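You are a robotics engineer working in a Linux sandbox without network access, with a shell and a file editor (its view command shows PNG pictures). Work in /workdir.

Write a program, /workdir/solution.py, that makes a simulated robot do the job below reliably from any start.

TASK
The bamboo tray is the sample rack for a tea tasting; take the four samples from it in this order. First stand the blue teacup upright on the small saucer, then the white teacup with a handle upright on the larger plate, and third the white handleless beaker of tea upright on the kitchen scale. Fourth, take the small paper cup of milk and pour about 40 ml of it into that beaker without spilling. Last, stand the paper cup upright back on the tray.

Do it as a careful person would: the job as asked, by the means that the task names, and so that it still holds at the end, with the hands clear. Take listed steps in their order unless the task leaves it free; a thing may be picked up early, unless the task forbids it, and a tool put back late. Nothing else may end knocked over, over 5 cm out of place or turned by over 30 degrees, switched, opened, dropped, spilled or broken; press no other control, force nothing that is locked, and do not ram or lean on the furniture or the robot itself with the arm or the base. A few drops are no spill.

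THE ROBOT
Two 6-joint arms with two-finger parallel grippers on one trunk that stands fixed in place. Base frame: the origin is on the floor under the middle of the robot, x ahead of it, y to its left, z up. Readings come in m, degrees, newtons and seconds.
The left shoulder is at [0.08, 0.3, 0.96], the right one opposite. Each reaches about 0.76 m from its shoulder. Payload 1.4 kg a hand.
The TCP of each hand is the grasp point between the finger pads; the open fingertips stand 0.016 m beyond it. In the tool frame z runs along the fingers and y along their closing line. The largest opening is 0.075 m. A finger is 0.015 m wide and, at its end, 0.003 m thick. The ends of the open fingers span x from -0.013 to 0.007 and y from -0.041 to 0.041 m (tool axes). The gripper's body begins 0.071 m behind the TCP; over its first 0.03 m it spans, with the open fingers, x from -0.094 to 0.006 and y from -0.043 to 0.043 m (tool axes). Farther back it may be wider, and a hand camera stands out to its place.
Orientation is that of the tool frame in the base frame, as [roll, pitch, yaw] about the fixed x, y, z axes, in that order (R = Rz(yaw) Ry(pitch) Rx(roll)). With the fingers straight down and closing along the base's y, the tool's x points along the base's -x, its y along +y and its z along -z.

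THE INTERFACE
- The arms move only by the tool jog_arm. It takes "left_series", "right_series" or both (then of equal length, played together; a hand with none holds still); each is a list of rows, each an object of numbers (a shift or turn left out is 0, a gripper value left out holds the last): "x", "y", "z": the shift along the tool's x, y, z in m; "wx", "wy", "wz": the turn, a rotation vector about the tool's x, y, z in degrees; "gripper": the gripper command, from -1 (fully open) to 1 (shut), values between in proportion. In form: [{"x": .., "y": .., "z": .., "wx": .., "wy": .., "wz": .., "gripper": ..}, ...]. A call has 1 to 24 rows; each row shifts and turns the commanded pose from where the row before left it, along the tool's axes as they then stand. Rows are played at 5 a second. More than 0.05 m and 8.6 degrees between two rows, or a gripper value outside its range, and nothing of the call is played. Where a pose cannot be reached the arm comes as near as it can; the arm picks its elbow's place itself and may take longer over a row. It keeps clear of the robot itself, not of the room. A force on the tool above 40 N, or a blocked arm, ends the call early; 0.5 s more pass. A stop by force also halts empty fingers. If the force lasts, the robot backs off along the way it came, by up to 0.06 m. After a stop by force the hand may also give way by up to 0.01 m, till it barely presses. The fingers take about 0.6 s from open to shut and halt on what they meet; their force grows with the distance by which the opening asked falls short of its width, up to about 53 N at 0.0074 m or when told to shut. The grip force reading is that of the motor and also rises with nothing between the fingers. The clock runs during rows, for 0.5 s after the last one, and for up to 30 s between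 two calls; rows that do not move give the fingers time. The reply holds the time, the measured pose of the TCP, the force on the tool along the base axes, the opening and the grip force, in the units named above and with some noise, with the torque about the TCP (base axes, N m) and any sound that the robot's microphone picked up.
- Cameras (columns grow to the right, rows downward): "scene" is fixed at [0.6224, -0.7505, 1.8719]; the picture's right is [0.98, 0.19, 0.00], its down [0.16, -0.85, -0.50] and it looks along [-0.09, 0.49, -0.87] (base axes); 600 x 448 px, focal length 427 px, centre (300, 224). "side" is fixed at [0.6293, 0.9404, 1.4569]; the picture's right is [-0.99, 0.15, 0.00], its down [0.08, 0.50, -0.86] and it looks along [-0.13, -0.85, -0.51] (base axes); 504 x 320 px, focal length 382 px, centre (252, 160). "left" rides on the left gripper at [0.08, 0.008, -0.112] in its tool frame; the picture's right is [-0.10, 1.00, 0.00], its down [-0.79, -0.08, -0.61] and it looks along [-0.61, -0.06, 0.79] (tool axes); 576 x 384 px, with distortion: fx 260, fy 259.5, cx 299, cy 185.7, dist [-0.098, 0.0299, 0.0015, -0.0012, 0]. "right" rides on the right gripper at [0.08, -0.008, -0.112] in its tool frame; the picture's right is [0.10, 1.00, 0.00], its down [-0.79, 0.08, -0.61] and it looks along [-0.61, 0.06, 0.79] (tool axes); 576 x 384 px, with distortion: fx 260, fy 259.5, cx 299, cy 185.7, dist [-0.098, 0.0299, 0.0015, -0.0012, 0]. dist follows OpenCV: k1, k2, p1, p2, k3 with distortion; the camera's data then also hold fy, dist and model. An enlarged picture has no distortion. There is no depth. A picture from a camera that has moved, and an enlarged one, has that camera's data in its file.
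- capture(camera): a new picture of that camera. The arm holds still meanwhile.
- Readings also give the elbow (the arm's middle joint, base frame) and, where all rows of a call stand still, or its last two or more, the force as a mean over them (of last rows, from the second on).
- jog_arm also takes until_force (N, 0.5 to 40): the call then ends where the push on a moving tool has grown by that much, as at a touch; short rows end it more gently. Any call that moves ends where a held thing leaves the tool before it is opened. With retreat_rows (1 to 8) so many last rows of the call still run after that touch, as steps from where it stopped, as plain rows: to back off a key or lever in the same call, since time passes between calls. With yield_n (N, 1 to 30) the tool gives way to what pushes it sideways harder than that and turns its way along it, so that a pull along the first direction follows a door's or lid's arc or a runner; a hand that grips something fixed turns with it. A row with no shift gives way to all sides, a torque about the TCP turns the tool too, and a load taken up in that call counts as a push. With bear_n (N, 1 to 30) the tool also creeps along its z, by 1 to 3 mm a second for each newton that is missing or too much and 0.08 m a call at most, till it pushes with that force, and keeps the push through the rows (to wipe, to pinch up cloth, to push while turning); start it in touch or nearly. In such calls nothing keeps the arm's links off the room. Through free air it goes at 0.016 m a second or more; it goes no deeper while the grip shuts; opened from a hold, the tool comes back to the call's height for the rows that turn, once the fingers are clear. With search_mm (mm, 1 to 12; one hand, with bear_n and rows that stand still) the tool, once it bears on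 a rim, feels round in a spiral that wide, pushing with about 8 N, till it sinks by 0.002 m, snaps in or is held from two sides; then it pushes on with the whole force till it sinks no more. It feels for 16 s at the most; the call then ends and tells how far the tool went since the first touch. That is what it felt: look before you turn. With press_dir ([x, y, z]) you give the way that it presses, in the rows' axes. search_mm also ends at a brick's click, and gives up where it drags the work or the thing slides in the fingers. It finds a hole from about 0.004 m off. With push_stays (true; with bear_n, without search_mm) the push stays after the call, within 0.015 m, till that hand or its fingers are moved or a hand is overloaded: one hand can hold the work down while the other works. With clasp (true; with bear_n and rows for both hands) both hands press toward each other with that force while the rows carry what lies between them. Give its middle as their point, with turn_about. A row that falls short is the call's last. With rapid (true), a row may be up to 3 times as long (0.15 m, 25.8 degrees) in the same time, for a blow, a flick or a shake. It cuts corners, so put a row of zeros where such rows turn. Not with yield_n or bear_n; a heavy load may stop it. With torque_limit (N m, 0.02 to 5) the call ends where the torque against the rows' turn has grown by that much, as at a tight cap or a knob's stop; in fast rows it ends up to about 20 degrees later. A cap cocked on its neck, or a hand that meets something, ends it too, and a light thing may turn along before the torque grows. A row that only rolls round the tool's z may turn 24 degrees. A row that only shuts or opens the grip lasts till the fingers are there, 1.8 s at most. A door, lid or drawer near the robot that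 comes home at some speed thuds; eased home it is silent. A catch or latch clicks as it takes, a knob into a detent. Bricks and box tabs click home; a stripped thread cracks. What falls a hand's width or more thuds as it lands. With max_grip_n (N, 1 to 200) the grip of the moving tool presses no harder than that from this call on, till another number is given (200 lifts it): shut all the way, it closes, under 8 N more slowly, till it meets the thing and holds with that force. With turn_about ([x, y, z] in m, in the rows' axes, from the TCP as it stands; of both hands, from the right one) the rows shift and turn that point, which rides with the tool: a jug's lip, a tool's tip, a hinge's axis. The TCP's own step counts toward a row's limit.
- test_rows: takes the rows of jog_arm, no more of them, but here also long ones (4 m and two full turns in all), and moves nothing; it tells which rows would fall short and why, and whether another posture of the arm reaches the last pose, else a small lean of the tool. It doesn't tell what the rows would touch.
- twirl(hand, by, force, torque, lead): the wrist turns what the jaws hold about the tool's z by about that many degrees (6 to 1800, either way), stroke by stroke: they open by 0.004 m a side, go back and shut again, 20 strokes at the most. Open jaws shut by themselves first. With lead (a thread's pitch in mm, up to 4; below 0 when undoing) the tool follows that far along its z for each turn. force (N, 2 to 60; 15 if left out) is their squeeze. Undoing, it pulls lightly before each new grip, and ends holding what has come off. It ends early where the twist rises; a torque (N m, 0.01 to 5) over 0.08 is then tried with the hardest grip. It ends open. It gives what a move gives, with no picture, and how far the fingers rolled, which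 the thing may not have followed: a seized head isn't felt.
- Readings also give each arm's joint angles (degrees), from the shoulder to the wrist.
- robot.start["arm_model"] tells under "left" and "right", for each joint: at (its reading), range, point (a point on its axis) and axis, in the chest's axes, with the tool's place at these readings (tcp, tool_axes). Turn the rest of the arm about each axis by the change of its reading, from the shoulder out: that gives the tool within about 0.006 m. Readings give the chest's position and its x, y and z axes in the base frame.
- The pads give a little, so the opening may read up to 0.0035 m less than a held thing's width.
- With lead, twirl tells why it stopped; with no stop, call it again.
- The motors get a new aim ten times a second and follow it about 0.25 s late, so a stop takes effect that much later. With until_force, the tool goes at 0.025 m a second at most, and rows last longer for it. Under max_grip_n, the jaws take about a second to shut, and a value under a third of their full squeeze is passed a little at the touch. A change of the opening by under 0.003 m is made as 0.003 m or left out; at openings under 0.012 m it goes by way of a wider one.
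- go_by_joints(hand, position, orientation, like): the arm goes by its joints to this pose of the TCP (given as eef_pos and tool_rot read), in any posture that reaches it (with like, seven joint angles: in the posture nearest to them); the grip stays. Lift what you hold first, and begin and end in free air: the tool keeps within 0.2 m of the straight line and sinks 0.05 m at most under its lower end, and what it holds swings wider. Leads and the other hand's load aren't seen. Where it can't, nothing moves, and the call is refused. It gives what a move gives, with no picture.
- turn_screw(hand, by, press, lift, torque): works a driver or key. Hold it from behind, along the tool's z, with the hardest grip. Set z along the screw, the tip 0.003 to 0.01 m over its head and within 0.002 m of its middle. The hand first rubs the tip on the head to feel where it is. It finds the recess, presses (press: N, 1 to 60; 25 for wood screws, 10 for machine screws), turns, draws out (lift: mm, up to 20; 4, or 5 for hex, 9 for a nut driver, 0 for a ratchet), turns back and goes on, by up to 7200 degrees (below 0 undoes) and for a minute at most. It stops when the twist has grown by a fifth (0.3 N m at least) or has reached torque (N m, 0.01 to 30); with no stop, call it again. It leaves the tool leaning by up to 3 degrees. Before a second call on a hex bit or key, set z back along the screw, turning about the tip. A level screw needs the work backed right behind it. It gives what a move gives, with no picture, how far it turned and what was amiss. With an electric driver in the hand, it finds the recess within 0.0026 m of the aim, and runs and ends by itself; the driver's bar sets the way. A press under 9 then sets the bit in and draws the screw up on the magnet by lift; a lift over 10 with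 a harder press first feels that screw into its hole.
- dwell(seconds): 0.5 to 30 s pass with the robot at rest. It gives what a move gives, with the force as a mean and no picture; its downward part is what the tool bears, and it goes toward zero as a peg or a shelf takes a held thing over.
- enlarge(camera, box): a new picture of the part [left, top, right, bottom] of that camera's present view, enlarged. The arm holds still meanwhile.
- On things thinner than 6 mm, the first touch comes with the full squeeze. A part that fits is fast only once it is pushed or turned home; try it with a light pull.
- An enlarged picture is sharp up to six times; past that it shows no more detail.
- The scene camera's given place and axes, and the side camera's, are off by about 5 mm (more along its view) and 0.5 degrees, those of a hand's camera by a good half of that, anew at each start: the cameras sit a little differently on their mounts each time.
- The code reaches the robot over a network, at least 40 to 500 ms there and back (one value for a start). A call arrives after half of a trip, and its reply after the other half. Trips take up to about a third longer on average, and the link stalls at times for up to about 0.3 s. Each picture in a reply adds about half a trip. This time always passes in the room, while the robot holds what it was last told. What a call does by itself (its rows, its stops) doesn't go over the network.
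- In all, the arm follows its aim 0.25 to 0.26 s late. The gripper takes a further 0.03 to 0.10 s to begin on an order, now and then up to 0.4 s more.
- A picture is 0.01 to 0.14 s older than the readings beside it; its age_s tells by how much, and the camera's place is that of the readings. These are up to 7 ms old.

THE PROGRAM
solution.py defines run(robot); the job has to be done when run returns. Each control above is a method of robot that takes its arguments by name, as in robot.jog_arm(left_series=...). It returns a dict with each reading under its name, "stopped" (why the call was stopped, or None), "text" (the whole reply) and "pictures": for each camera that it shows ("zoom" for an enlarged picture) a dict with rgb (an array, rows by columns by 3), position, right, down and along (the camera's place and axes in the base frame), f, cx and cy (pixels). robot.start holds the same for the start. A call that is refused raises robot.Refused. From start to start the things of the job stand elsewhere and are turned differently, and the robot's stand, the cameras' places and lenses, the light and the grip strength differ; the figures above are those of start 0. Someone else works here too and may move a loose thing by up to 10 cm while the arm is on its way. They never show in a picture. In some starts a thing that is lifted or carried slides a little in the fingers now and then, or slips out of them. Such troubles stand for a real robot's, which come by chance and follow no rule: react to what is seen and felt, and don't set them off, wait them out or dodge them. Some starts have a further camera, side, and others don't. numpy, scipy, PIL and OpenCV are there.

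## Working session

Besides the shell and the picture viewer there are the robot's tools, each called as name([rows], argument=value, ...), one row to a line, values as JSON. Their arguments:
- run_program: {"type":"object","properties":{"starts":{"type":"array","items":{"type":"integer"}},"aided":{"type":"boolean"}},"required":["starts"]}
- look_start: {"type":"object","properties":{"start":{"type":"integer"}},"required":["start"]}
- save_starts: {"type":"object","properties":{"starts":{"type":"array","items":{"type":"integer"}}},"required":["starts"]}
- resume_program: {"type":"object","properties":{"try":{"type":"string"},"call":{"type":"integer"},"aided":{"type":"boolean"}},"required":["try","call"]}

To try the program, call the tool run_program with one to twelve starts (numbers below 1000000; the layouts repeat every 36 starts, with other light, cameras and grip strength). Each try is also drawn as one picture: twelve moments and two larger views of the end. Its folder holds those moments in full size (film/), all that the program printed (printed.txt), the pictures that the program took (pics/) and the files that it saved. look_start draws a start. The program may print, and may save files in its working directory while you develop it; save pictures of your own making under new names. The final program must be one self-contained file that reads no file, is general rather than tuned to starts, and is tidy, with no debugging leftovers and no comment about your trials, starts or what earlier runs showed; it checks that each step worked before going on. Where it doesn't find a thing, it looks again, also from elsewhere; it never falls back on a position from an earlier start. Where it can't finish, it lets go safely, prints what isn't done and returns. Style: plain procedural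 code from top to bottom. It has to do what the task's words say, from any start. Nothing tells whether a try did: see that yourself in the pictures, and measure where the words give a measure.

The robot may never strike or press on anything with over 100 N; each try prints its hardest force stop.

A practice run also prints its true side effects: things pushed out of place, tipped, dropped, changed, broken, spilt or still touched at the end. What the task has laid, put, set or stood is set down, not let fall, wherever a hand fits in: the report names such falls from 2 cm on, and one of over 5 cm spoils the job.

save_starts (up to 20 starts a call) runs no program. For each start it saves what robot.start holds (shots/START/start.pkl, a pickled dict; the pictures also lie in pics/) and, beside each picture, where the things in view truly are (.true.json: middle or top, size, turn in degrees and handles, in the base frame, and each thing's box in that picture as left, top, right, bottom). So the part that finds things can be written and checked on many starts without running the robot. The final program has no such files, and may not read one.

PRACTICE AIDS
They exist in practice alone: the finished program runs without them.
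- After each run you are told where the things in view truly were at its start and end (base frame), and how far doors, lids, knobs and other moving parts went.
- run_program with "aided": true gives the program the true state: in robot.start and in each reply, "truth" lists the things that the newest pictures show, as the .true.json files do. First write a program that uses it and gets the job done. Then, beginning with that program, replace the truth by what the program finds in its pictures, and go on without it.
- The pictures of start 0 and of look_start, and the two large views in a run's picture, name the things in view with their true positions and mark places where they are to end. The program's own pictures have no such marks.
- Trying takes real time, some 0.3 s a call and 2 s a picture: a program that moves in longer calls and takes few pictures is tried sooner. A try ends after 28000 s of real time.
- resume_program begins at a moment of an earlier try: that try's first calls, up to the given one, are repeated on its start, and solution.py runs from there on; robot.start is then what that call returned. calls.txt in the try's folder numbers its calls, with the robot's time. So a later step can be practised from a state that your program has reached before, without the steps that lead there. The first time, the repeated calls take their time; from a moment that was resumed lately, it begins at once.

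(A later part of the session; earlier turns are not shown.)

run_program(starts=[3,7,10,11,14,15], aided=true)

```text
start 3: the program ran to its end; ended at 446 s after 423 calls; force stops 0; side effects: none; picture: runs/014_start3/film.png
truly, at the start (base frame, m): teacup middle [0.5, -0.022, 0.947], turned -90.0 degrees; saucer middle [0.442, -0.306, 0.918], turned 143.0 degrees; teacup middle [0.65, -0.022, 0.947], turned -90.0 degrees; side plate middle [0.727, -0.315, 0.92], turned -52.0 degrees; china beaker middle [0.65, 0.16, 0.955], turned 90.0 degrees; kitchen scale middle [0.523, 0.442, 0.919], turned -109.0 degrees; small paper cup middle [0.5, 0.16, 0.965], turned 90.0 degrees; bamboo tray middle [0.58, 0.07, 0.918], turned 90.0 degrees; kitchen scale tare button middle [0.424, 0.417, 0.929], slid to -0.0 (shut 0.0, open 0.002); left crockery cupboard door middle [0.427, 0.354, 0.51], turned to 0.0 degrees (shut 0.0, open 108.0); right crockery cupboard door middle [0.427, -0.094, 0.51], turned to 0.0 degrees (shut 0.0, open 108.0)
truly, at the end (base frame, m): teacup middle [0.438, -0.316, 0.945], turned -104.0 degrees; saucer middle [0.442, -0.306, 0.918], turned 143.0 degrees; teacup middle [0.717, -0.309, 0.947], turned -114.0 degrees; side plate middle [0.727, -0.315, 0.92], turned -52.0 degrees; china beaker middle [0.546, 0.432, 0.967], turned 129.0 degrees; kitchen scale middle [0.523, 0.442, 0.919], turned -109.0 degrees; small paper cup middle [0.584, 0.076, 0.965], turned 73.0 degrees; bamboo tray middle [0.58, 0.07, 0.918], turned 90.0 degrees; kitchen scale tare button middle [0.424, 0.417, 0.929], slid to -0.0 (shut 0.0, open 0.002); kettle switch middle [0.601, -0.717, 0.948], turned to 0.0 degrees (shut 0.0, open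 14.0)
truly, parts that move: kitchen scale tare button slides from 0 (shut) to 2 (open) mm: -0 at the start, -0 to -0 on the way, -0 at the end; left crockery cupboard door turns from 0 (shut) to 108 (open) degrees: 0 at the start, 0 to 0 on the way, 0 at the end; right crockery cupboard door turns from 0 (shut) to 108 (open) degrees: 0 at the start, 0 to 0 on the way, 0 at the end; kettle switch turns from 0 (shut) to 14 (open) degrees: 0 at the start, 0 to 0 on the way, 0 at the end; kettle lid turns from 0 (shut) to 82 (open) degrees: -0 at the start, -0 to -0 on the way, -0 at the end
[37]   TRUTH MOVED blue teacup [ 6  1 -6]
rejected scale 40
The scale gained 44 g of milk.
[423] END real 989 blue [-1  3  4] t0 white[-5 18  6] t0 beake[ 23 -10  18] t0 paper[4 6 6] t0

start 7: the program ran to its end; ended at 467 s after 413 calls; force stops 0; side effects: none; picture: runs/014_start7/film.png
truly, at the start (base frame, m): teacup middle [0.45, -0.022, 0.947], turned -90.0 degrees; saucer middle [0.458, -0.288, 0.918], turned 15.0 degrees; teacup middle [0.6, -0.022, 0.947], turned -90.0 degrees; side plate middle [0.77, -0.249, 0.92], turned -97.0 degrees; china beaker middle [0.6, 0.16, 0.955], turned 90.0 degrees; kitchen scale middle [0.617, 0.396, 0.919], turned -68.0 degrees; small paper cup middle [0.45, 0.16, 0.965], turned 90.0 degrees; bamboo tray middle [0.53, 0.07, 0.918], turned 90.0 degrees; kitchen scale tare button middle [0.558, 0.313, 0.929], slid to -0.0 (shut 0.0, open 0.002); kettle switch middle [0.551, -0.717, 0.948], turned to 0.0 degrees (shut 0.0, open 14.0)
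truly, at the end (base frame, m): teacup middle [0.457, -0.298, 0.945], turned -113.0 degrees; saucer middle [0.458, -0.288, 0.918], turned 15.0 degrees; teacup middle [0.742, -0.257, 0.947], turned -90.0 degrees; side plate middle [0.77, -0.249, 0.92], turned -97.0 degrees; china beaker middle [0.638, 0.393, 0.967], turned 120.0 degrees; kitchen scale middle [0.617, 0.396, 0.919], turned -68.0 degrees; small paper cup middle [0.531, 0.078, 0.965], turned 88.0 degrees; bamboo tray middle [0.53, 0.07, 0.918], turned 90.0 degrees; kitchen scale tare button middle [0.558, 0.313, 0.929], slid to -0.0 (shut 0.0, open 0.002); kettle switch middle [0.551, -0.717, 0.948], turned to 0.0 degrees (shut 0.0, open 14.0); kettle lid middle [0.649, -0.665, 1.125], turned to -0.0 degrees (shut 0.0, open 82.0)
truly, parts that move: kitchen scale tare button slides from 0 (shut) to 2 (open) mm: -0 at the start, -0 to -0 on the way, -0 at the end; kettle switch turns from 0 (shut) to 14 (open) degrees: 0 at the start, 0 to 0 on the way, 0 at the end; kettle lid turns from 0 (shut) to 82 (open) degrees: -0 at the start, -0 to -0 on the way, -0 at the end
rejected scale 37
[382]   in_place ov53 scale False q0.86 s0.42 [  8 -15  -4]
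The scale gained 44 g of milk.
[413] END real 991 blue [4 2 4] t0 white[-28   5   6] t0 beake[21 -3 18] t0 paper[1 8 6] t0

start 10: the program ran to its end; ended at 867 s after 706 calls; force stops 0; side effects: none; picture: runs/014_start10/film.png
truly, at the start (base frame, m): teacup middle [0.5, -0.022, 0.947], turned -90.0 degrees; saucer middle [0.492, -0.264, 0.918], turned -180.0 degrees; teacup middle [0.65, -0.022, 0.947], turned -90.0 degrees; side plate middle [0.73, -0.382, 0.92], turned -5.0 degrees; china beaker middle [0.65, 0.16, 0.955], turned 90.0 degrees; kitchen scale middle [0.494, 0.449, 0.919], turned -42.0 degrees; small paper cup middle [0.5, 0.16, 0.965], turned 90.0 degrees; bamboo tray middle [0.58, 0.07, 0.918], turned 90.0 degrees; kitchen scale tare button middle [0.478, 0.348, 0.929], slid to -0.0 (shut 0.0, open 0.002); left crockery cupboard door middle [0.427, 0.354, 0.51], turned to 0.0 degrees (shut 0.0, open 108.0); right crockery cupboard door middle [0.427, -0.094, 0.51], turned to 0.0 degrees (shut 0.0, open 108.0)
truly, at the end (base frame, m): teacup middle [0.49, -0.275, 0.945], turned -101.0 degrees; saucer middle [0.492, -0.264, 0.918], turned -180.0 degrees; teacup middle [0.706, -0.391, 0.947], turned -115.0 degrees; side plate middle [0.73, -0.382, 0.92], turned -5.0 degrees; china beaker middle [0.509, 0.468, 0.967], turned 138.0 degrees; kitchen scale middle [0.494, 0.449, 0.919], turned -42.0 degrees; small paper cup middle [0.539, 0.085, 0.965], turned 68.0 degrees; bamboo tray middle [0.58, 0.07, 0.918], turned 90.0 degrees; kitchen scale tare button middle [0.478, 0.348, 0.929], slid to -0.0 (shut 0.0, open 0.002); kettle switch middle [0.601, -0.717, 0.948], turned to 0.0 degrees (shut 0.0,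 open 14.0)
truly, parts that move: kitchen scale tare button slides from 0 (shut) to 2 (open) mm: -0 at the start, -0 to -0 on the way, -0 at the end; left crockery cupboard door turns from 0 (shut) to 108 (open) degrees: 0 at the start, 0 to 0 on the way, 0 at the end; right crockery cupboard door turns from 0 (shut) to 108 (open) degrees: 0 at the start, 0 to 0 on the way, 0 at the end; kettle switch turns from 0 (shut) to 14 (open) degrees: 0 at the start, 0 to 0 on the way, 0 at the end; kettle lid turns from 0 (shut) to 82 (open) degrees: -0 at the start, -0 to -0 on the way, -0 at the end; top supply unit drawer slides from 0 (shut) to 475 (open) mm: 0 at the start, 0 to 0 on the way, 0 at the end; second supply unit drawer slides from 0 (shut) to 475 (open) mm: 0 at the start, 0 to 0 on the way, 0 at the end
[34]   TRUTH MOVED blue teacup [10  3 -4]
rejected scale 51
Interrupted: the scale may have been moved.
[265] PUT BACK
rejected scale 75
rejected scale 76
The scale gained 40 g of milk.
[706] END real 1701 blue [0 2 4] t0 white[-19   3   6] t0 beake[15 19 18] t0 paper[-41  15   6] t0

start 11: the program ran to its end; ended at 489 s after 403 calls; force stops 0; side effects: none; picture: runs/014_start11/film.png
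truly, at the start (base frame, m): teacup middle [0.5, -0.122, 0.947], turned -90.0 degrees; saucer middle [0.491, -0.316, 0.918], turned 5.0 degrees; teacup middle [0.65, -0.122, 0.947], turned -90.0 degrees; side plate middle [0.74, -0.381, 0.92], turned 132.0 degrees; china beaker middle [0.65, 0.06, 0.955], turned 90.0 degrees; kitchen scale middle [0.703, 0.318, 0.919], turned 113.0 degrees; small paper cup middle [0.5, 0.06, 0.965], turned 90.0 degrees; bamboo tray middle [0.58, -0.03, 0.918], turned 90.0 degrees; left crockery cupboard door middle [0.427, 0.254, 0.51], turned to 0.0 degrees (shut 0.0, open 108.0); right crockery cupboard door middle [0.427, -0.194, 0.51], turned to 0.0 degrees (shut 0.0, open 108.0)
truly, at the end (base frame, m): teacup middle [0.488, -0.327, 0.945], turned -106.0 degrees; saucer middle [0.491, -0.316, 0.918], turned 5.0 degrees; teacup middle [0.72, -0.39, 0.947], turned -93.0 degrees; side plate middle [0.74, -0.381, 0.92], turned 132.0 degrees; china beaker middle [0.665, 0.307, 0.967], turned 109.0 degrees; kitchen scale middle [0.703, 0.318, 0.919], turned 113.0 degrees; small paper cup middle [0.565, -0.016, 0.965], turned 82.0 degrees; bamboo tray middle [0.58, -0.03, 0.918], turned 90.0 degrees
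truly, parts that move: left crockery cupboard door turns from 0 (shut) to 108 (open) degrees: 0 at the start, 0 to 0 on the way, 0 at the end; right crockery cupboard door turns from 0 (shut) to 108 (open) degrees: 0 at the start, 0 to 0 on the way, 0 at the end; kettle lid turns from 0 (shut) to 82 (open) degrees: -0 at the start, -0 to -0 on the way, -0 at the end; kitchen scale tare button slides from 0 (shut) to 2 (open) mm: -0 at the start, -0 to -0 on the way, -0 at the end
The scale gained 44 g of milk.
[403] END real 979 blue [1 1 4] t0 white[-19   4   6] t0 beake[-38 -11  18] t0 paper[-15  14   6] t0

start 14: the program ran to its end; ended at 544 s after 468 calls; force stops 0; side effects: none; picture: runs/014_start14/film.png
truly, at the start (base frame, m): teacup middle [0.5, -0.022, 0.947], turned -90.0 degrees; saucer middle [0.495, -0.231, 0.918], turned -37.0 degrees; teacup middle [0.65, -0.022, 0.947], turned -90.0 degrees; side plate middle [0.733, -0.309, 0.92], turned 116.0 degrees; china beaker middle [0.65, 0.16, 0.955], turned 90.0 degrees; kitchen scale middle [0.567, 0.5, 0.919], turned -17.0 degrees; small paper cup middle [0.5, 0.16, 0.965], turned 90.0 degrees; bamboo tray middle [0.58, 0.07, 0.918], turned 90.0 degrees; kitchen scale tare button middle [0.594, 0.401, 0.929], slid to -0.0 (shut 0.0, open 0.002); left crockery cupboard door middle [0.427, 0.354, 0.51], turned to 0.0 degrees (shut 0.0, open 108.0); right crockery cupboard door middle [0.427, -0.094, 0.51], turned to 0.0 degrees (shut 0.0, open 108.0)
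truly, at the end (base frame, m): teacup middle [0.497, -0.241, 0.945], turned -93.0 degrees; saucer middle [0.495, -0.231, 0.918], turned -37.0 degrees; teacup middle [0.715, -0.312, 0.947], turned -107.0 degrees; side plate middle [0.733, -0.309, 0.92], turned 116.0 degrees; china beaker middle [0.574, 0.504, 0.967], turned 133.0 degrees; kitchen scale middle [0.567, 0.5, 0.919], turned -17.0 degrees; small paper cup middle [0.582, 0.085, 0.965], turned 79.0 degrees; bamboo tray middle [0.58, 0.07, 0.918], turned 90.0 degrees; kitchen scale tare button middle [0.594, 0.401, 0.929], slid to -0.0 (shut 0.0, open 0.002)
truly, parts that move: kitchen scale tare button slides from 0 (shut) to 2 (open) mm: -0 at the start, -0 to -0 on the way, -0 at the end; left crockery cupboard door turns from 0 (shut) to 108 (open) degrees: 0 at the start, 0 to 0 on the way, 0 at the end; right crockery cupboard door turns from 0 (shut) to 108 (open) degrees: 0 at the start, 0 to 0 on the way, 0 at the end; kettle switch turns from 0 (shut) to 14 (open) degrees: 0 at the start, 0 to 0 on the way, 0 at the end; kettle lid turns from 0 (shut) to 82 (open) degrees: -0 at the start, -0 to -0 on the way, -0 at the end
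[34]   TRUTH MOVED blue teacup [ 6  5 -4]
The scale gained 40 g of milk.
[468] END real 1093 blue [3 3 4] t0 white[-14   9   6] t0 beake[ 7  4 18] t0 paper[ 2 15  6] t0

start 15: the program ran to its end; ended at 458 s after 422 calls; force stops 0; side effects: none; picture: runs/014_start15/film.png
truly, at the start (base frame, m): teacup middle [0.5, -0.022, 0.947], turned -90.0 degrees; saucer middle [0.428, -0.303, 0.918], turned 175.0 degrees; teacup middle [0.65, -0.022, 0.947], turned -90.0 degrees; side plate middle [0.709, -0.388, 0.92], turned -136.0 degrees; china beaker middle [0.65, 0.16, 0.955], turned 90.0 degrees; kitchen scale middle [0.573, 0.446, 0.919], turned 84.0 degrees; small paper cup middle [0.5, 0.16, 0.965], turned 90.0 degrees; bamboo tray middle [0.58, 0.07, 0.918], turned 90.0 degrees; left crockery cupboard door middle [0.427, 0.354, 0.51], turned to 0.0 degrees (shut 0.0, open 108.0); kitchen scale tare button middle [0.664, 0.492, 0.929], slid to -0.0 (shut 0.0, open 0.002); right crockery cupboard door middle [0.427, -0.094, 0.51], turned to 0.0 degrees (shut 0.0, open 108.0)
truly, at the end (base frame, m): teacup middle [0.426, -0.315, 0.945], turned -109.0 degrees; saucer middle [0.428, -0.303, 0.918], turned 175.0 degrees; teacup middle [0.696, -0.399, 0.947], turned -118.0 degrees; side plate middle [0.709, -0.388, 0.92], turned -136.0 degrees; china beaker middle [0.553, 0.435, 0.967], turned 125.0 degrees; kitchen scale middle [0.573, 0.446, 0.919], turned 84.0 degrees; small paper cup middle [0.579, 0.078, 0.965], turned 84.0 degrees; bamboo tray middle [0.58, 0.07, 0.918], turned 90.0 degrees; kitchen scale tare button middle [0.664, 0.492, 0.929], slid to -0.0 (shut 0.0, open 0.002); kettle switch middle [0.601,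 -0.717, 0.948], turned to 0.0 degrees (shut 0.0, open 14.0)
truly, parts that move: left crockery cupboard door turns from 0 (shut) to 108 (open) degrees: 0 at the start, 0 to 0 on the way, 0 at the end; kitchen scale tare button slides from 0 (shut) to 2 (open) mm: -0 at the start, -0 to -0 on the way, -0 at the end; right crockery cupboard door turns from 0 (shut) to 108 (open) degrees: 0 at the start, 0 to 0 on the way, 0 at the end; kettle lid turns from 0 (shut) to 82 (open) degrees: -0 at the start, -0 to -0 on the way, -0 at the end; kettle switch turns from 0 (shut) to 14 (open) degrees: 0 at the start, 0 to 0 on the way, 0 at the end
rejected scale 36
The scale gained 40 g of milk.
[422] END real 941 blue [2 0 4] t0 white[-7  0  6] t0 beake[-20 -11  18] t0 paper[-1  8  6] t0
```

```bash
cd /workdir; ls; wc -l p*.py dbg.py; cat build.sh
```

```text
build.sh
core.py
cstat.py
dbg.py
ed.py
exp.py
lib.py
mont.py
ocr0.py
ocr1.py
ocr2.py
old
ov.py
p1_base.py
p2_vision.py
p2b_display.py
p3_plan.py
p4_arm.py
p5_job.py
pics
reach.py
runs
s1.py
s2.py
s3.py
shots
sim.py
solution.py
start0
t1.py
tdet.py
tplan.py
tr.py
v
vis.py
vis2.py
  105 p1_base.py
  313 p2_vision.py
   41 p2b_display.py
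  279 p3_plan.py
  244 p4_arm.py
  280 p5_job.py
  113 dbg.py
 1375 total
cd /workdir; cat p1_base.py p2_vision.py p2b_display.py p3_plan.py p4_arm.py p5_job.py "$@" > solution.py; python3 -m pyflakes solution.py 2>/dev/null; python3 -c "import solution"
```

```bash
cd /workdir; cat p1_base.py p2_vision.py
```

```text
"""Serve a tea tasting: three cups go from the tray to their places, then 40 ml of milk into the beaker.

Every cup is carried by a pinch of its rim. A fixed camera finds the things, the hand's camera guides the
fingers, and the scale's display meters the milk. Lengths are in metres, and a pose is a 4 x 4 matrix.
"""
import cv2
import numpy as np
from scipy.ndimage import map_coordinates
from scipy.spatial.transform import Rotation

UP = np.array([0.0, 0.0, 1.0])
COUNTER, FRONT_EDGE = .91, .31

# Round things as (radius, height) from foot to rim; flat things as half length, half width, corner radius, height.
TEACUP = [(.022, 0), (.022, .006), (.0255, .009), (.0325, .015), (.037, .022), (.040, .030), (.0415, .039),
          (.0425, .050), (.043, .061)]
PROFILE = {
    'blue teacup': TEACUP,
    'white teacup': TEACUP,
    'beaker': [(.040, 0), (.0435, .003), (.045, .009), (.0457, .040), (.0465, .0775)],
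    'paper cup': [(.0266, 0), (.0374, .094), (.0392, .0965)],
    'saucer': [(.061, .0155)],
    'plate': [(.0992, .0195)],
}
SLAB = {'scale': (.085, .110, .020, .018), 'tray': (.181, .159, .030, .016)}
CUPS = ('blue teacup', 'beaker', 'white teacup', 'paper cup')
FLATS = ('plate', 'saucer', 'tray', 'scale')
THINGS = CUPS + FLATS
HANDLE = np.array([[.052, 0, .052], [.062, 0, .049], [.066, 0, .040], [.061, 0, .030], [.050, 0, .024]])

# For what a cup may stand on: the height of its seat, and how far from the middle a cup may stand.
SEAT = {'saucer': (.004, .012), 'plate': (.006, .035), 'scale': (.018, .040), 'tray': (.006, .100)}


# ---------------------------------------------------------------- geometry

def unit(v):
    return v / np.linalg.norm(v, axis=-1, keepdims=True)


def spin(vectors):
    vectors = np.asarray(vectors, float)
    return Rotation.from_rotvec(vectors.reshape(-1, 3)).as_matrix().reshape(vectors.shape + (3,))


def spin_about(axis, degrees):
    return spin(np.radians(degrees)[..., None] * np.eye(3)['xyz'.index(axis)])


def turn_of(R):
    return Rotation.from_matrix(R).as_rotvec()


def frame(position=(0, 0, 0), R=np.eye(3)):
    position = np.asarray(position, float)
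    T = np.zeros(np.broadcast_shapes(position.shape[:-1], R.shape[:-2]) + (4, 4))
    T[..., :3, :3], T[..., :3, 3], T[..., 3, 3] = R, position, 1
    return T


def origin(T):
    return T[..., :3, 3]


def axes(T):
    return T[..., :3, :3]


def shifted(T, shift):
    return frame(origin(T) + shift, axes(T))


def apply(T, points):
    return points @ np.swapaxes(axes(T), -1, -2) + origin(T)[..., None, :]


def heading_of(v):
    return np.degrees(np.arctan2(v[..., 1], v[..., 0]))


def tilt_of(T):
    return np.degrees(np.arccos(np.clip(T[2, 2], -1, 1)))


def apart(A, B):
    return np.linalg.norm((origin(A) - origin(B))[..., :2], axis=-1)


def angle_between(A, B):
    return np.degrees(np.linalg.norm(turn_of(axes(A).T @ axes(B))))


def tool_axes(heading, pitch):
    """The tool pointing along a heading and so many degrees below level, with its fingers side by side."""
    return spin_about('z', heading) @ spin_about('y', pitch + 90)


def grid(*values):
    return [v.ravel() for v in np.meshgrid(*values, indexing='ij')]


def circle(count):
    angles = np.arange(count) * 2 * np.pi / count
    return np.column_stack([np.cos(angles), np.sin(angles), 0 * angles])


# ---------------------------------------------------------------- pictures

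DISPLAY = np.array([[-.031, -.074, .018], [.031, -.074, .018], [.031, -.098, .018], [-.031, -.098, .018]])
RANDOM = np.random.default_rng(0)


def project(pic, points):
    seen = (points - pic['position']) @ np.column_stack([pic['right'], pic['down'], pic['along']])
    x, y = np.moveaxis(seen[..., :2] / np.maximum(seen[..., 2:], .01), -1, 0)
    if 'dist' in pic:
        k1, k2, p1, p2 = pic['dist'][:4]
        r = np.minimum(x * x + y * y, 4)
        g = 1 + k1 * r + k2 * r * r
        x, y = x * g + 2 * p1 * x * y + p2 * (r + 2 * x * x), y * g + p1 * (r + 2 * y * y) + 2 * p2 * x * y
    return np.stack([pic['cx'] - .5 + pic['f'] * x, pic['cy'] - .5 + pic.get('fy', pic['f']) * y], -1)


def rays(pic, pixels):
    K = np.array([[pic['f'], 0, pic['cx'] - .5], [0, pic.get('fy', pic['f']), pic['cy'] - .5], [0, 0, 1]])
    x = cv2.undistortPoints(np.array(pixels, float).reshape(-1, 1, 2), K,
                            np.array(pic.get('dist', np.zeros(5)), float)).reshape(-1, 2)
    return unit(pic['along'] + x[:, :1] * pic['right'] + x[:, 1:] * pic['down'])


def sample(image, pixels):
    return map_coordinates(image, [pixels[..., 1], pixels[..., 0]], order=1, mode='nearest')


def prepared(pic):
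    """Add a picture's brightness and hues, with its whitest part taken as white, and a mask of what is in view."""
    rgb = cv2.GaussianBlur(pic['rgb'].astype(np.float32), (0, 0), .7) + 12
    pale = rgb[::2, ::2].min(2)
    white = rgb[::2, ::2][pale >= np.percentile(pale, 97)].mean(0)
    r, g, b = np.moveaxis(rgb / white, -1, 0)
    clear = np.zeros(r.shape, bool)
    clear[3:-3, 3:-3] = True
    return dict(pic, features=np.dstack([.7 * np.log((r + g + b) / 3), np.log(r / b), 1.5 * np.log(r / g)]), clear=clear)


def masked(pic, bodies):
    """The picture without what these convex bodies hide."""
    hidden = np.zeros(pic['clear'].shape, np.uint8)
    for body in bodies:
        if ((body - pic['position']) @ pic['along']).min() > .01:
            cv2.fillConvexPoly(hidden, cv2.convexHull(project(pic, body).round().astype(np.int32)), 1)
    return dict(pic, clear=pic['clear'] & (cv2.dilate(hidden, np.ones((7, 7), np.uint8)) == 0))


def cup_points(name):
    """Points all over a cup, in its own frame."""
    radii, heights = np.transpose(PROFILE[name])
    rings = [circle(12) * np.interp(h, heights, radii) + h * UP for h in np.linspace(0, heights[-1], 5)]
    return np.vstack(rings + [HANDLE] * ('teacup' in name))


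def cells(pic, pixels):
    h, w = pic['clear'].shape
    return (pixels[..., 1] + .5).clip(0, h - 1).astype(int), (pixels[..., 0] + .5).clip(0, w - 1).astype(int)


def colour_map(pic, name):
    """How well each pixel's colour suits a thing, from 0 to 1."""
    light, warm, red = np.moveaxis(pic['features'] / [.7, 1, 1.5], -1, 0)
    grey = np.interp(warm, [-.45, -.25, .24, .38], [0, 1, 1, 0])
    if name == 'blue teacup':
        suits = np.interp(warm, [-.45, -.2], [1, 0])
    elif name == 'tray':
        suits = np.interp(warm, [.1, .22], [0, 1]) * np.interp(red, [.14, .21], [1, 0])
    elif name == 'scale':
        suits = grey * np.interp(light, [-1.1, -.6], [1, .5])
    else:
        suits = grey * np.interp(light, [-1.2, -.8], [0, 1])
    return np.where(pic['clear'], suits, .4)


def edge_map(pic, blur):
    """The products of each pixel's gradients: xx, xy and yy."""
    smooth = cv2.GaussianBlur(pic['features'], (0, 0), blur)
    gx, gy = (cv2.Sobel(smooth, -1, *d, scale=blur * .4) for d in ((1, 0), (0, 1)))
    return [cv2.transform(product, np.ones((1, 3))) for product in (gx * gx, gx * gy, gy * gy)]


def slab_outline(name):
    a, b, r, h = SLAB[name]
    points, tangents = [], []
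    for normal in circle(4):
        tangent, half = np.cross(UP, normal), np.array([a, b, 0])
        points += [normal * half + t * tangent * (half - r) + (h - .002) * UP for t in np.linspace(-.95, .95, 10)]
        tangents += [tangent] * 10
    if name == 'scale':
        for p, q, count in zip(DISPLAY, np.roll(DISPLAY, -1, 0), (4, 2, 4, 2)):
            points += [p + (q - p) * (i + .5) / count for i in range(count)]
            tangents += [unit(q - p)] * count
    return np.array(points), np.array(tangents)


def outline(name, eye):
    """Points and tangents of the edges that a thing shows to an eye, in the thing's own frame."""
    if name in SLAB:
        return slab_outline(name)
    profile = np.array(PROFILE[name])
    facing, distance = np.arctan2(eye[1], eye[0]), np.hypot(eye[0], eye[1])
    r, h = profile[-1]
    near, low = np.linspace(-1.2, 1.2, 14), np.linspace(-1, 1, 9)
    if name not in CUPS:
        rings = [(r, h, np.linspace(0, 2 * np.pi, 48, endpoint=False))]
    else:
        steep = np.arctan2(eye[2] - profile[:, 1], distance * np.cos(low)[:, None] - profile[:, 0])
        rings = [(*profile[steep.argmax(1)].T, low)]
        rings.append((r - .0025 * np.clip(5 * (eye[2] - h) / distance, 0, 1), h, near))
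        if eye[2] > h:
            rings.append((r, h, np.linspace(1.45, 2 * np.pi - 1.45, 24)))
    points, tangents = [], []
    for r, h, angles in rings:
        c, s = np.cos(facing + angles), np.sin(facing + angles)
        points.append(np.column_stack([r * c, r * s, h + 0 * c]))
        tangents.append(np.column_stack([-s, c, 0 * c]))
    for (r0, h0), (r1, h1) in zip(profile, profile[1:]):
        slope = (r1 - r0) / (h1 - h0)
        graze = (r0 + slope * (eye[2] - h0)) / distance
        if h1 < .01 or h1 - h0 < .004 or abs(graze) > .9:
            continue
        count = max(1, int((h1 - h0) / .005))
        t = (np.arange(count)[:, None] + .5) / count
        for angle in facing + np.array([-1, 1]) * np.arccos(graze):
            out = np.array([np.cos(angle), np.sin(angle), 0])
            points.append((r0 + t * (r1 - r0)) * out + (h0 + t * (h1 - h0)) * UP)
            tangents.append(np.tile(slope * out + UP, (count, 1)))
    return np.vstack(points), np.vstack(tangents)


def surface(name, eye):
    """Points where a thing shows its own colour to an eye, and points round a flat thing where it doesn't."""
    if name in SLAB:
        a, b, _, h = SLAB[name]
        square = circle(12) / np.abs(circle(12)).max(1, keepdims=True)
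        return square * [a - .028, b - .04, 0] + h / 2 * UP, square * [a + .025, b + .025, 0]
    radii, heights = np.transpose(PROFILE[name])
    if name not in CUPS:
        return circle(12) * .75 * radii[-1] + .7 * heights[-1] * UP, circle(12) * (radii[-1] + .025)
    angles, parts = grid(heading_of(eye) + np.linspace(-54, 54, 4), [.45, .6, .75, .9])
    out = spin_about('z', angles)[:, :, 0]
    return out * np.interp(parts * heights[-1], heights, radii)[:, None] + parts[:, None] * heights[-1] * UP, None


def eye_of(pic, T):
    return (pic['position'] - origin(T)) @ axes(T)


def drawn(pic, T, points, tangents):
    """An outline's pixels and its normals in a picture."""
    pixels = project(pic, apply(T, points))
    step = project(pic, apply(T, points + 1e-4 * tangents)) - pixels + 1e-9
    return pixels, unit(step[..., ::-1] * [1, -1])


def edge_strength(pic, edges, pixels, normals):
    """How clearly an edge with these normals runs through these pixels, from 0 to 1."""
    at, (c, s) = cells(pic, pixels), np.moveaxis(normals, -1, 0)
    xx, xy, yy = (product[at] for product in edges)
    across = c * c * xx + 2 * c * s * xy + s * s * yy
    edge = np.maximum(np.sqrt(np.abs(across)) - np.sqrt(np.abs(xx + yy - across)), 0)
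    return np.where(pic['clear'][at], edge / (edge + .12), .3)


def match(pic, name, poses, colours, edges):
    """How well the picture shows a thing at each of these poses, by its colour and its outline."""
    eyes = np.einsum('ni,nij->nj', pic['position'] - origin(poses), axes(poses))
    eye = np.median([np.hypot(eyes[:, 0], eyes[:, 1]), 0 * eyes[:, 1], eyes[:, 2]], axis=1)
    if name not in SLAB:
        poses = poses @ frame(R=spin_about('z', heading_of(eyes)))
    inside, outside = surface(name, eye)
    score = .5 * colours[cells(pic, project(pic, apply(poses, inside)))].mean(-1)
    likely = score >= .6 * score.max()
    if outside is not None:
        score[likely] -= .3 * colours[cells(pic, project(pic, apply(poses[likely], outside)))].mean(-1)
    score[likely] += edge_strength(pic, edges, *drawn(pic, poses[likely], *outline(name, eye))).mean(-1)
    return score


def nudged(T, pivot, steps):
    """Poses that differ from T by these shifts and turns, which are given in the frame pivot."""
    return pivot @ frame(steps[:, :3], spin(steps[:, 3:])) @ np.linalg.inv(pivot) @ T


def search(pic, name, T, pivot, spread):
    """The pose near T that the picture shows best, by ever narrower sampling, and its score."""
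    colours, tries = colour_map(pic, name), RANDOM.normal(size=(2400, 6))
    size = np.max(spread[:3]) * pic['f'] / np.linalg.norm(origin(T) - pic['position'])
    for part in (.4, .2, .1, .05):
        poses = nudged(T, pivot, tries * spread)
        score = match(pic, name, poses, colours, edge_map(pic, np.clip(size * part / 2, 1.2, 5)))
        score -= .005 * (tries ** 2 * (spread > 0)).sum(1)
        tries = np.repeat(tries[np.argsort(-score)[:30]], 30, axis=0) + part * RANDOM.normal(size=(900, 6))
    return poses[score.argmax()], score.max()


def refine(pic, name, T0, pivot, spread):
    """Fit the outline to the edges; gives the pose, the part of the edges that agree and the part in view."""
    T, v = T0, np.zeros(6)
    for reach in (5, 4, 3, 3):
        points, tangents = outline(name, eye_of(pic, T))
        pixels, normals = drawn(pic, T, points, tangents)
        s = np.arange(-reach - 1, reach + 1.1, .5)
        across = pixels[:, None] + s[:, None] * normals[:, None]
        strip = np.dstack([sample(pic['features'][..., i], across) for i in range(3)])
        rise = np.linalg.norm(strip[:, 4:] - strip[:, :-4], axis=2)
        i = (rise / (rise + .3) * np.exp(-.6 * (s[2:-2] / reach) ** 2))[:, 1:-1].argmax(1) + 1
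        a, b, c = (rise[np.arange(len(i)), i + k] for k in (-1, 0, 1))
        offset = s[i + 2] + .5 * np.clip((a - c) / (2 * np.minimum(a - 2 * b + c, -1e-6)), -1, 1)
        edges, seen = pixels + offset[:, None] * normals, pic['clear'][cells(pic, pixels)]
        weight = seen * np.clip((b - .02) / .08, 0, 1)
        for _ in range(4):
            poses = nudged(T0, pivot, (v + 1e-3 * np.eye(7, 6, -1)) * spread)
            errors = ((project(pic, apply(poses, points)) - edges) * normals).sum(-1)
            T, error, J = poses[0], errors[0], (errors[1:] - errors[0]) / 1e-3
            w = weight / (1 + (error / (.25 * reach)) ** 2) / 2
            v = v - np.linalg.solve((J * w) @ J.T + np.eye(6), J @ (w * error) + v)
    tolerance = max(1.3, .001 * pic['f'] / np.linalg.norm(origin(T) - pic['position']))
    agreeing = (np.abs(error) < tolerance) & (weight > .3)
    return T, agreeing.sum() / max(seen.sum(), 1), seen.mean()


def lies_on(things, goal, position, margin=0):
    local = (position - origin(things[goal])) @ axes(things[goal])
    if goal in SLAB:
        return np.all(np.abs(local[:2]) < np.array(SLAB[goal][:2]) - margin)
    return np.hypot(*local[:2]) < PROFILE[goal][-1][0] - margin


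def standing(pic, things, name, T):
    """Slide a pose along the line of sight until the thing stands on whatever lies under it."""
    top = (SLAB.get(name) or PROFILE[name][-1])[-1]
    sight = origin(T) + top * UP - pic['position']
    for goal, (seat, _) in SEAT.items():
        seated = shifted(T, sight * (COUNTER + seat - T[2, 3]) / sight[2])
        if name in CUPS and goal in things and lies_on(things, goal, origin(seated)):
            return seated
    return shifted(T, sight * (COUNTER - T[2, 3]) / sight[2])


def locate(pic, things, name, T):
    """The merit and the pose of a standing thing near T; the merit is 0 if the picture doesn't show it there."""
    spread = np.array([.008, .008, .001, 0, 0, .06 * (name in SLAB)])
    T, score = search(pic, name, T, T, spread)
    T, agreement, seen = refine(pic, name, T, T, spread + [0, 0, .008, 0, 0, 0])
    merit = score + agreement - .9 - (.2 if name == 'tray' else .4) * seen
    return max(merit, 0) * (agreement > .5 and seen > .35), standing(pic, things, name, T)


def find(pic, known, name, last):
    """Search the counter for a thing, clear of the known ones and not far from where it last was, if it has been."""
    step, turns = (.016, 20) if name in SLAB else (.005, 1)
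    x, y, turn = grid(np.arange(.33, .9, step), np.arange(-.65, .7, step), np.arange(turns) * 180 / turns)
    poses = frame(np.column_stack([x, y, 0 * x + COUNTER + .006 * (name in CUPS)]), spin_about('z', turn))
    if last is not None:
        poses = poses[apart(poses, last) < .15]
    for other, T in known.items():
        if (other in CUPS) == (name in CUPS):
            poses = poses[apart(poses, T) > (.06 if name in CUPS else .13)]
    score = match(pic, name, poses, colour_map(pic, name), edge_map(pic, np.clip(step * pic['f'] / 2.5, 1.2, 3)))
    fits = []
    for _ in range(3):
        best = poses[score.argmax()]
        score[apart(poses, best) < .03] = 0
        for turn in {'scale': (0, 180), 'tray': (0, 90)}.get(name, (0,)):
            fits.append(locate(pic, known, name, best @ frame(R=spin_about('z', turn))))
    return max(fits, key=lambda fit: fit[0])


def cup_bodies(things):
    return [apply(T, cup_points(name)[:60]) for name, T in things.items() if name in CUPS]


def without(things, *names):
    return {name: T for name, T in things.items() if name not in names}


def turned_to_handle(pic, things, name):
    """A teacup's pose with its x axis towards the handle."""
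    T, pic = things[name], masked(pic, cup_bodies(without(things, name)))
    turned = T @ frame(R=spin_about('z', np.arange(0, 360, 3)))
    pixels, normals = drawn(pic, turned, HANDLE, np.gradient(HANDLE, axis=0))
    half = .0045 * pic['f'] / np.linalg.norm(origin(T) - pic['position'])
    edges, at = edge_map(pic, max(.8, half / 4)), cells(pic, pixels)
    sides = np.minimum(*(edge_strength(pic, edges, pixels + side * half * normals, normals) for side in (-1, 1)))
    score = colour_map(pic, name)[at] * (sides + .15) - .18
    behind = turned[:, :2, 0] @ (pic['position'] - origin(T))[:2] < 0
    hidden = ~masked(pic, cup_bodies({name: T}))['clear'][at] & behind[:, None]
    return turned[np.where(hidden, 0, score).sum(1).argmax()]


def recognise(pic, things, names, elsewhere=True):
    """Update these things from a picture, each where it last stood or else elsewhere; gives those not seen."""
    lost = []
    for name in names:
        view = pic if name in CUPS else masked(pic, cup_bodies(things))
        merit, T = locate(view, things, name, things[name]) if name in things else (0, None)
        if merit:
            things[name] = T
        else:
            lost.append(name)
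    for name in lost * elsewhere:
        known = without(things, *lost)
        merit, T = find(masked(pic, cup_bodies(known)), known, name, things.get(name))
        if merit > .15:
            things[name] = T
            lost.remove(name)
    for name in set(names) - set(lost):
        things[name] = standing(pic, things, name, things[name])
    return lost
```

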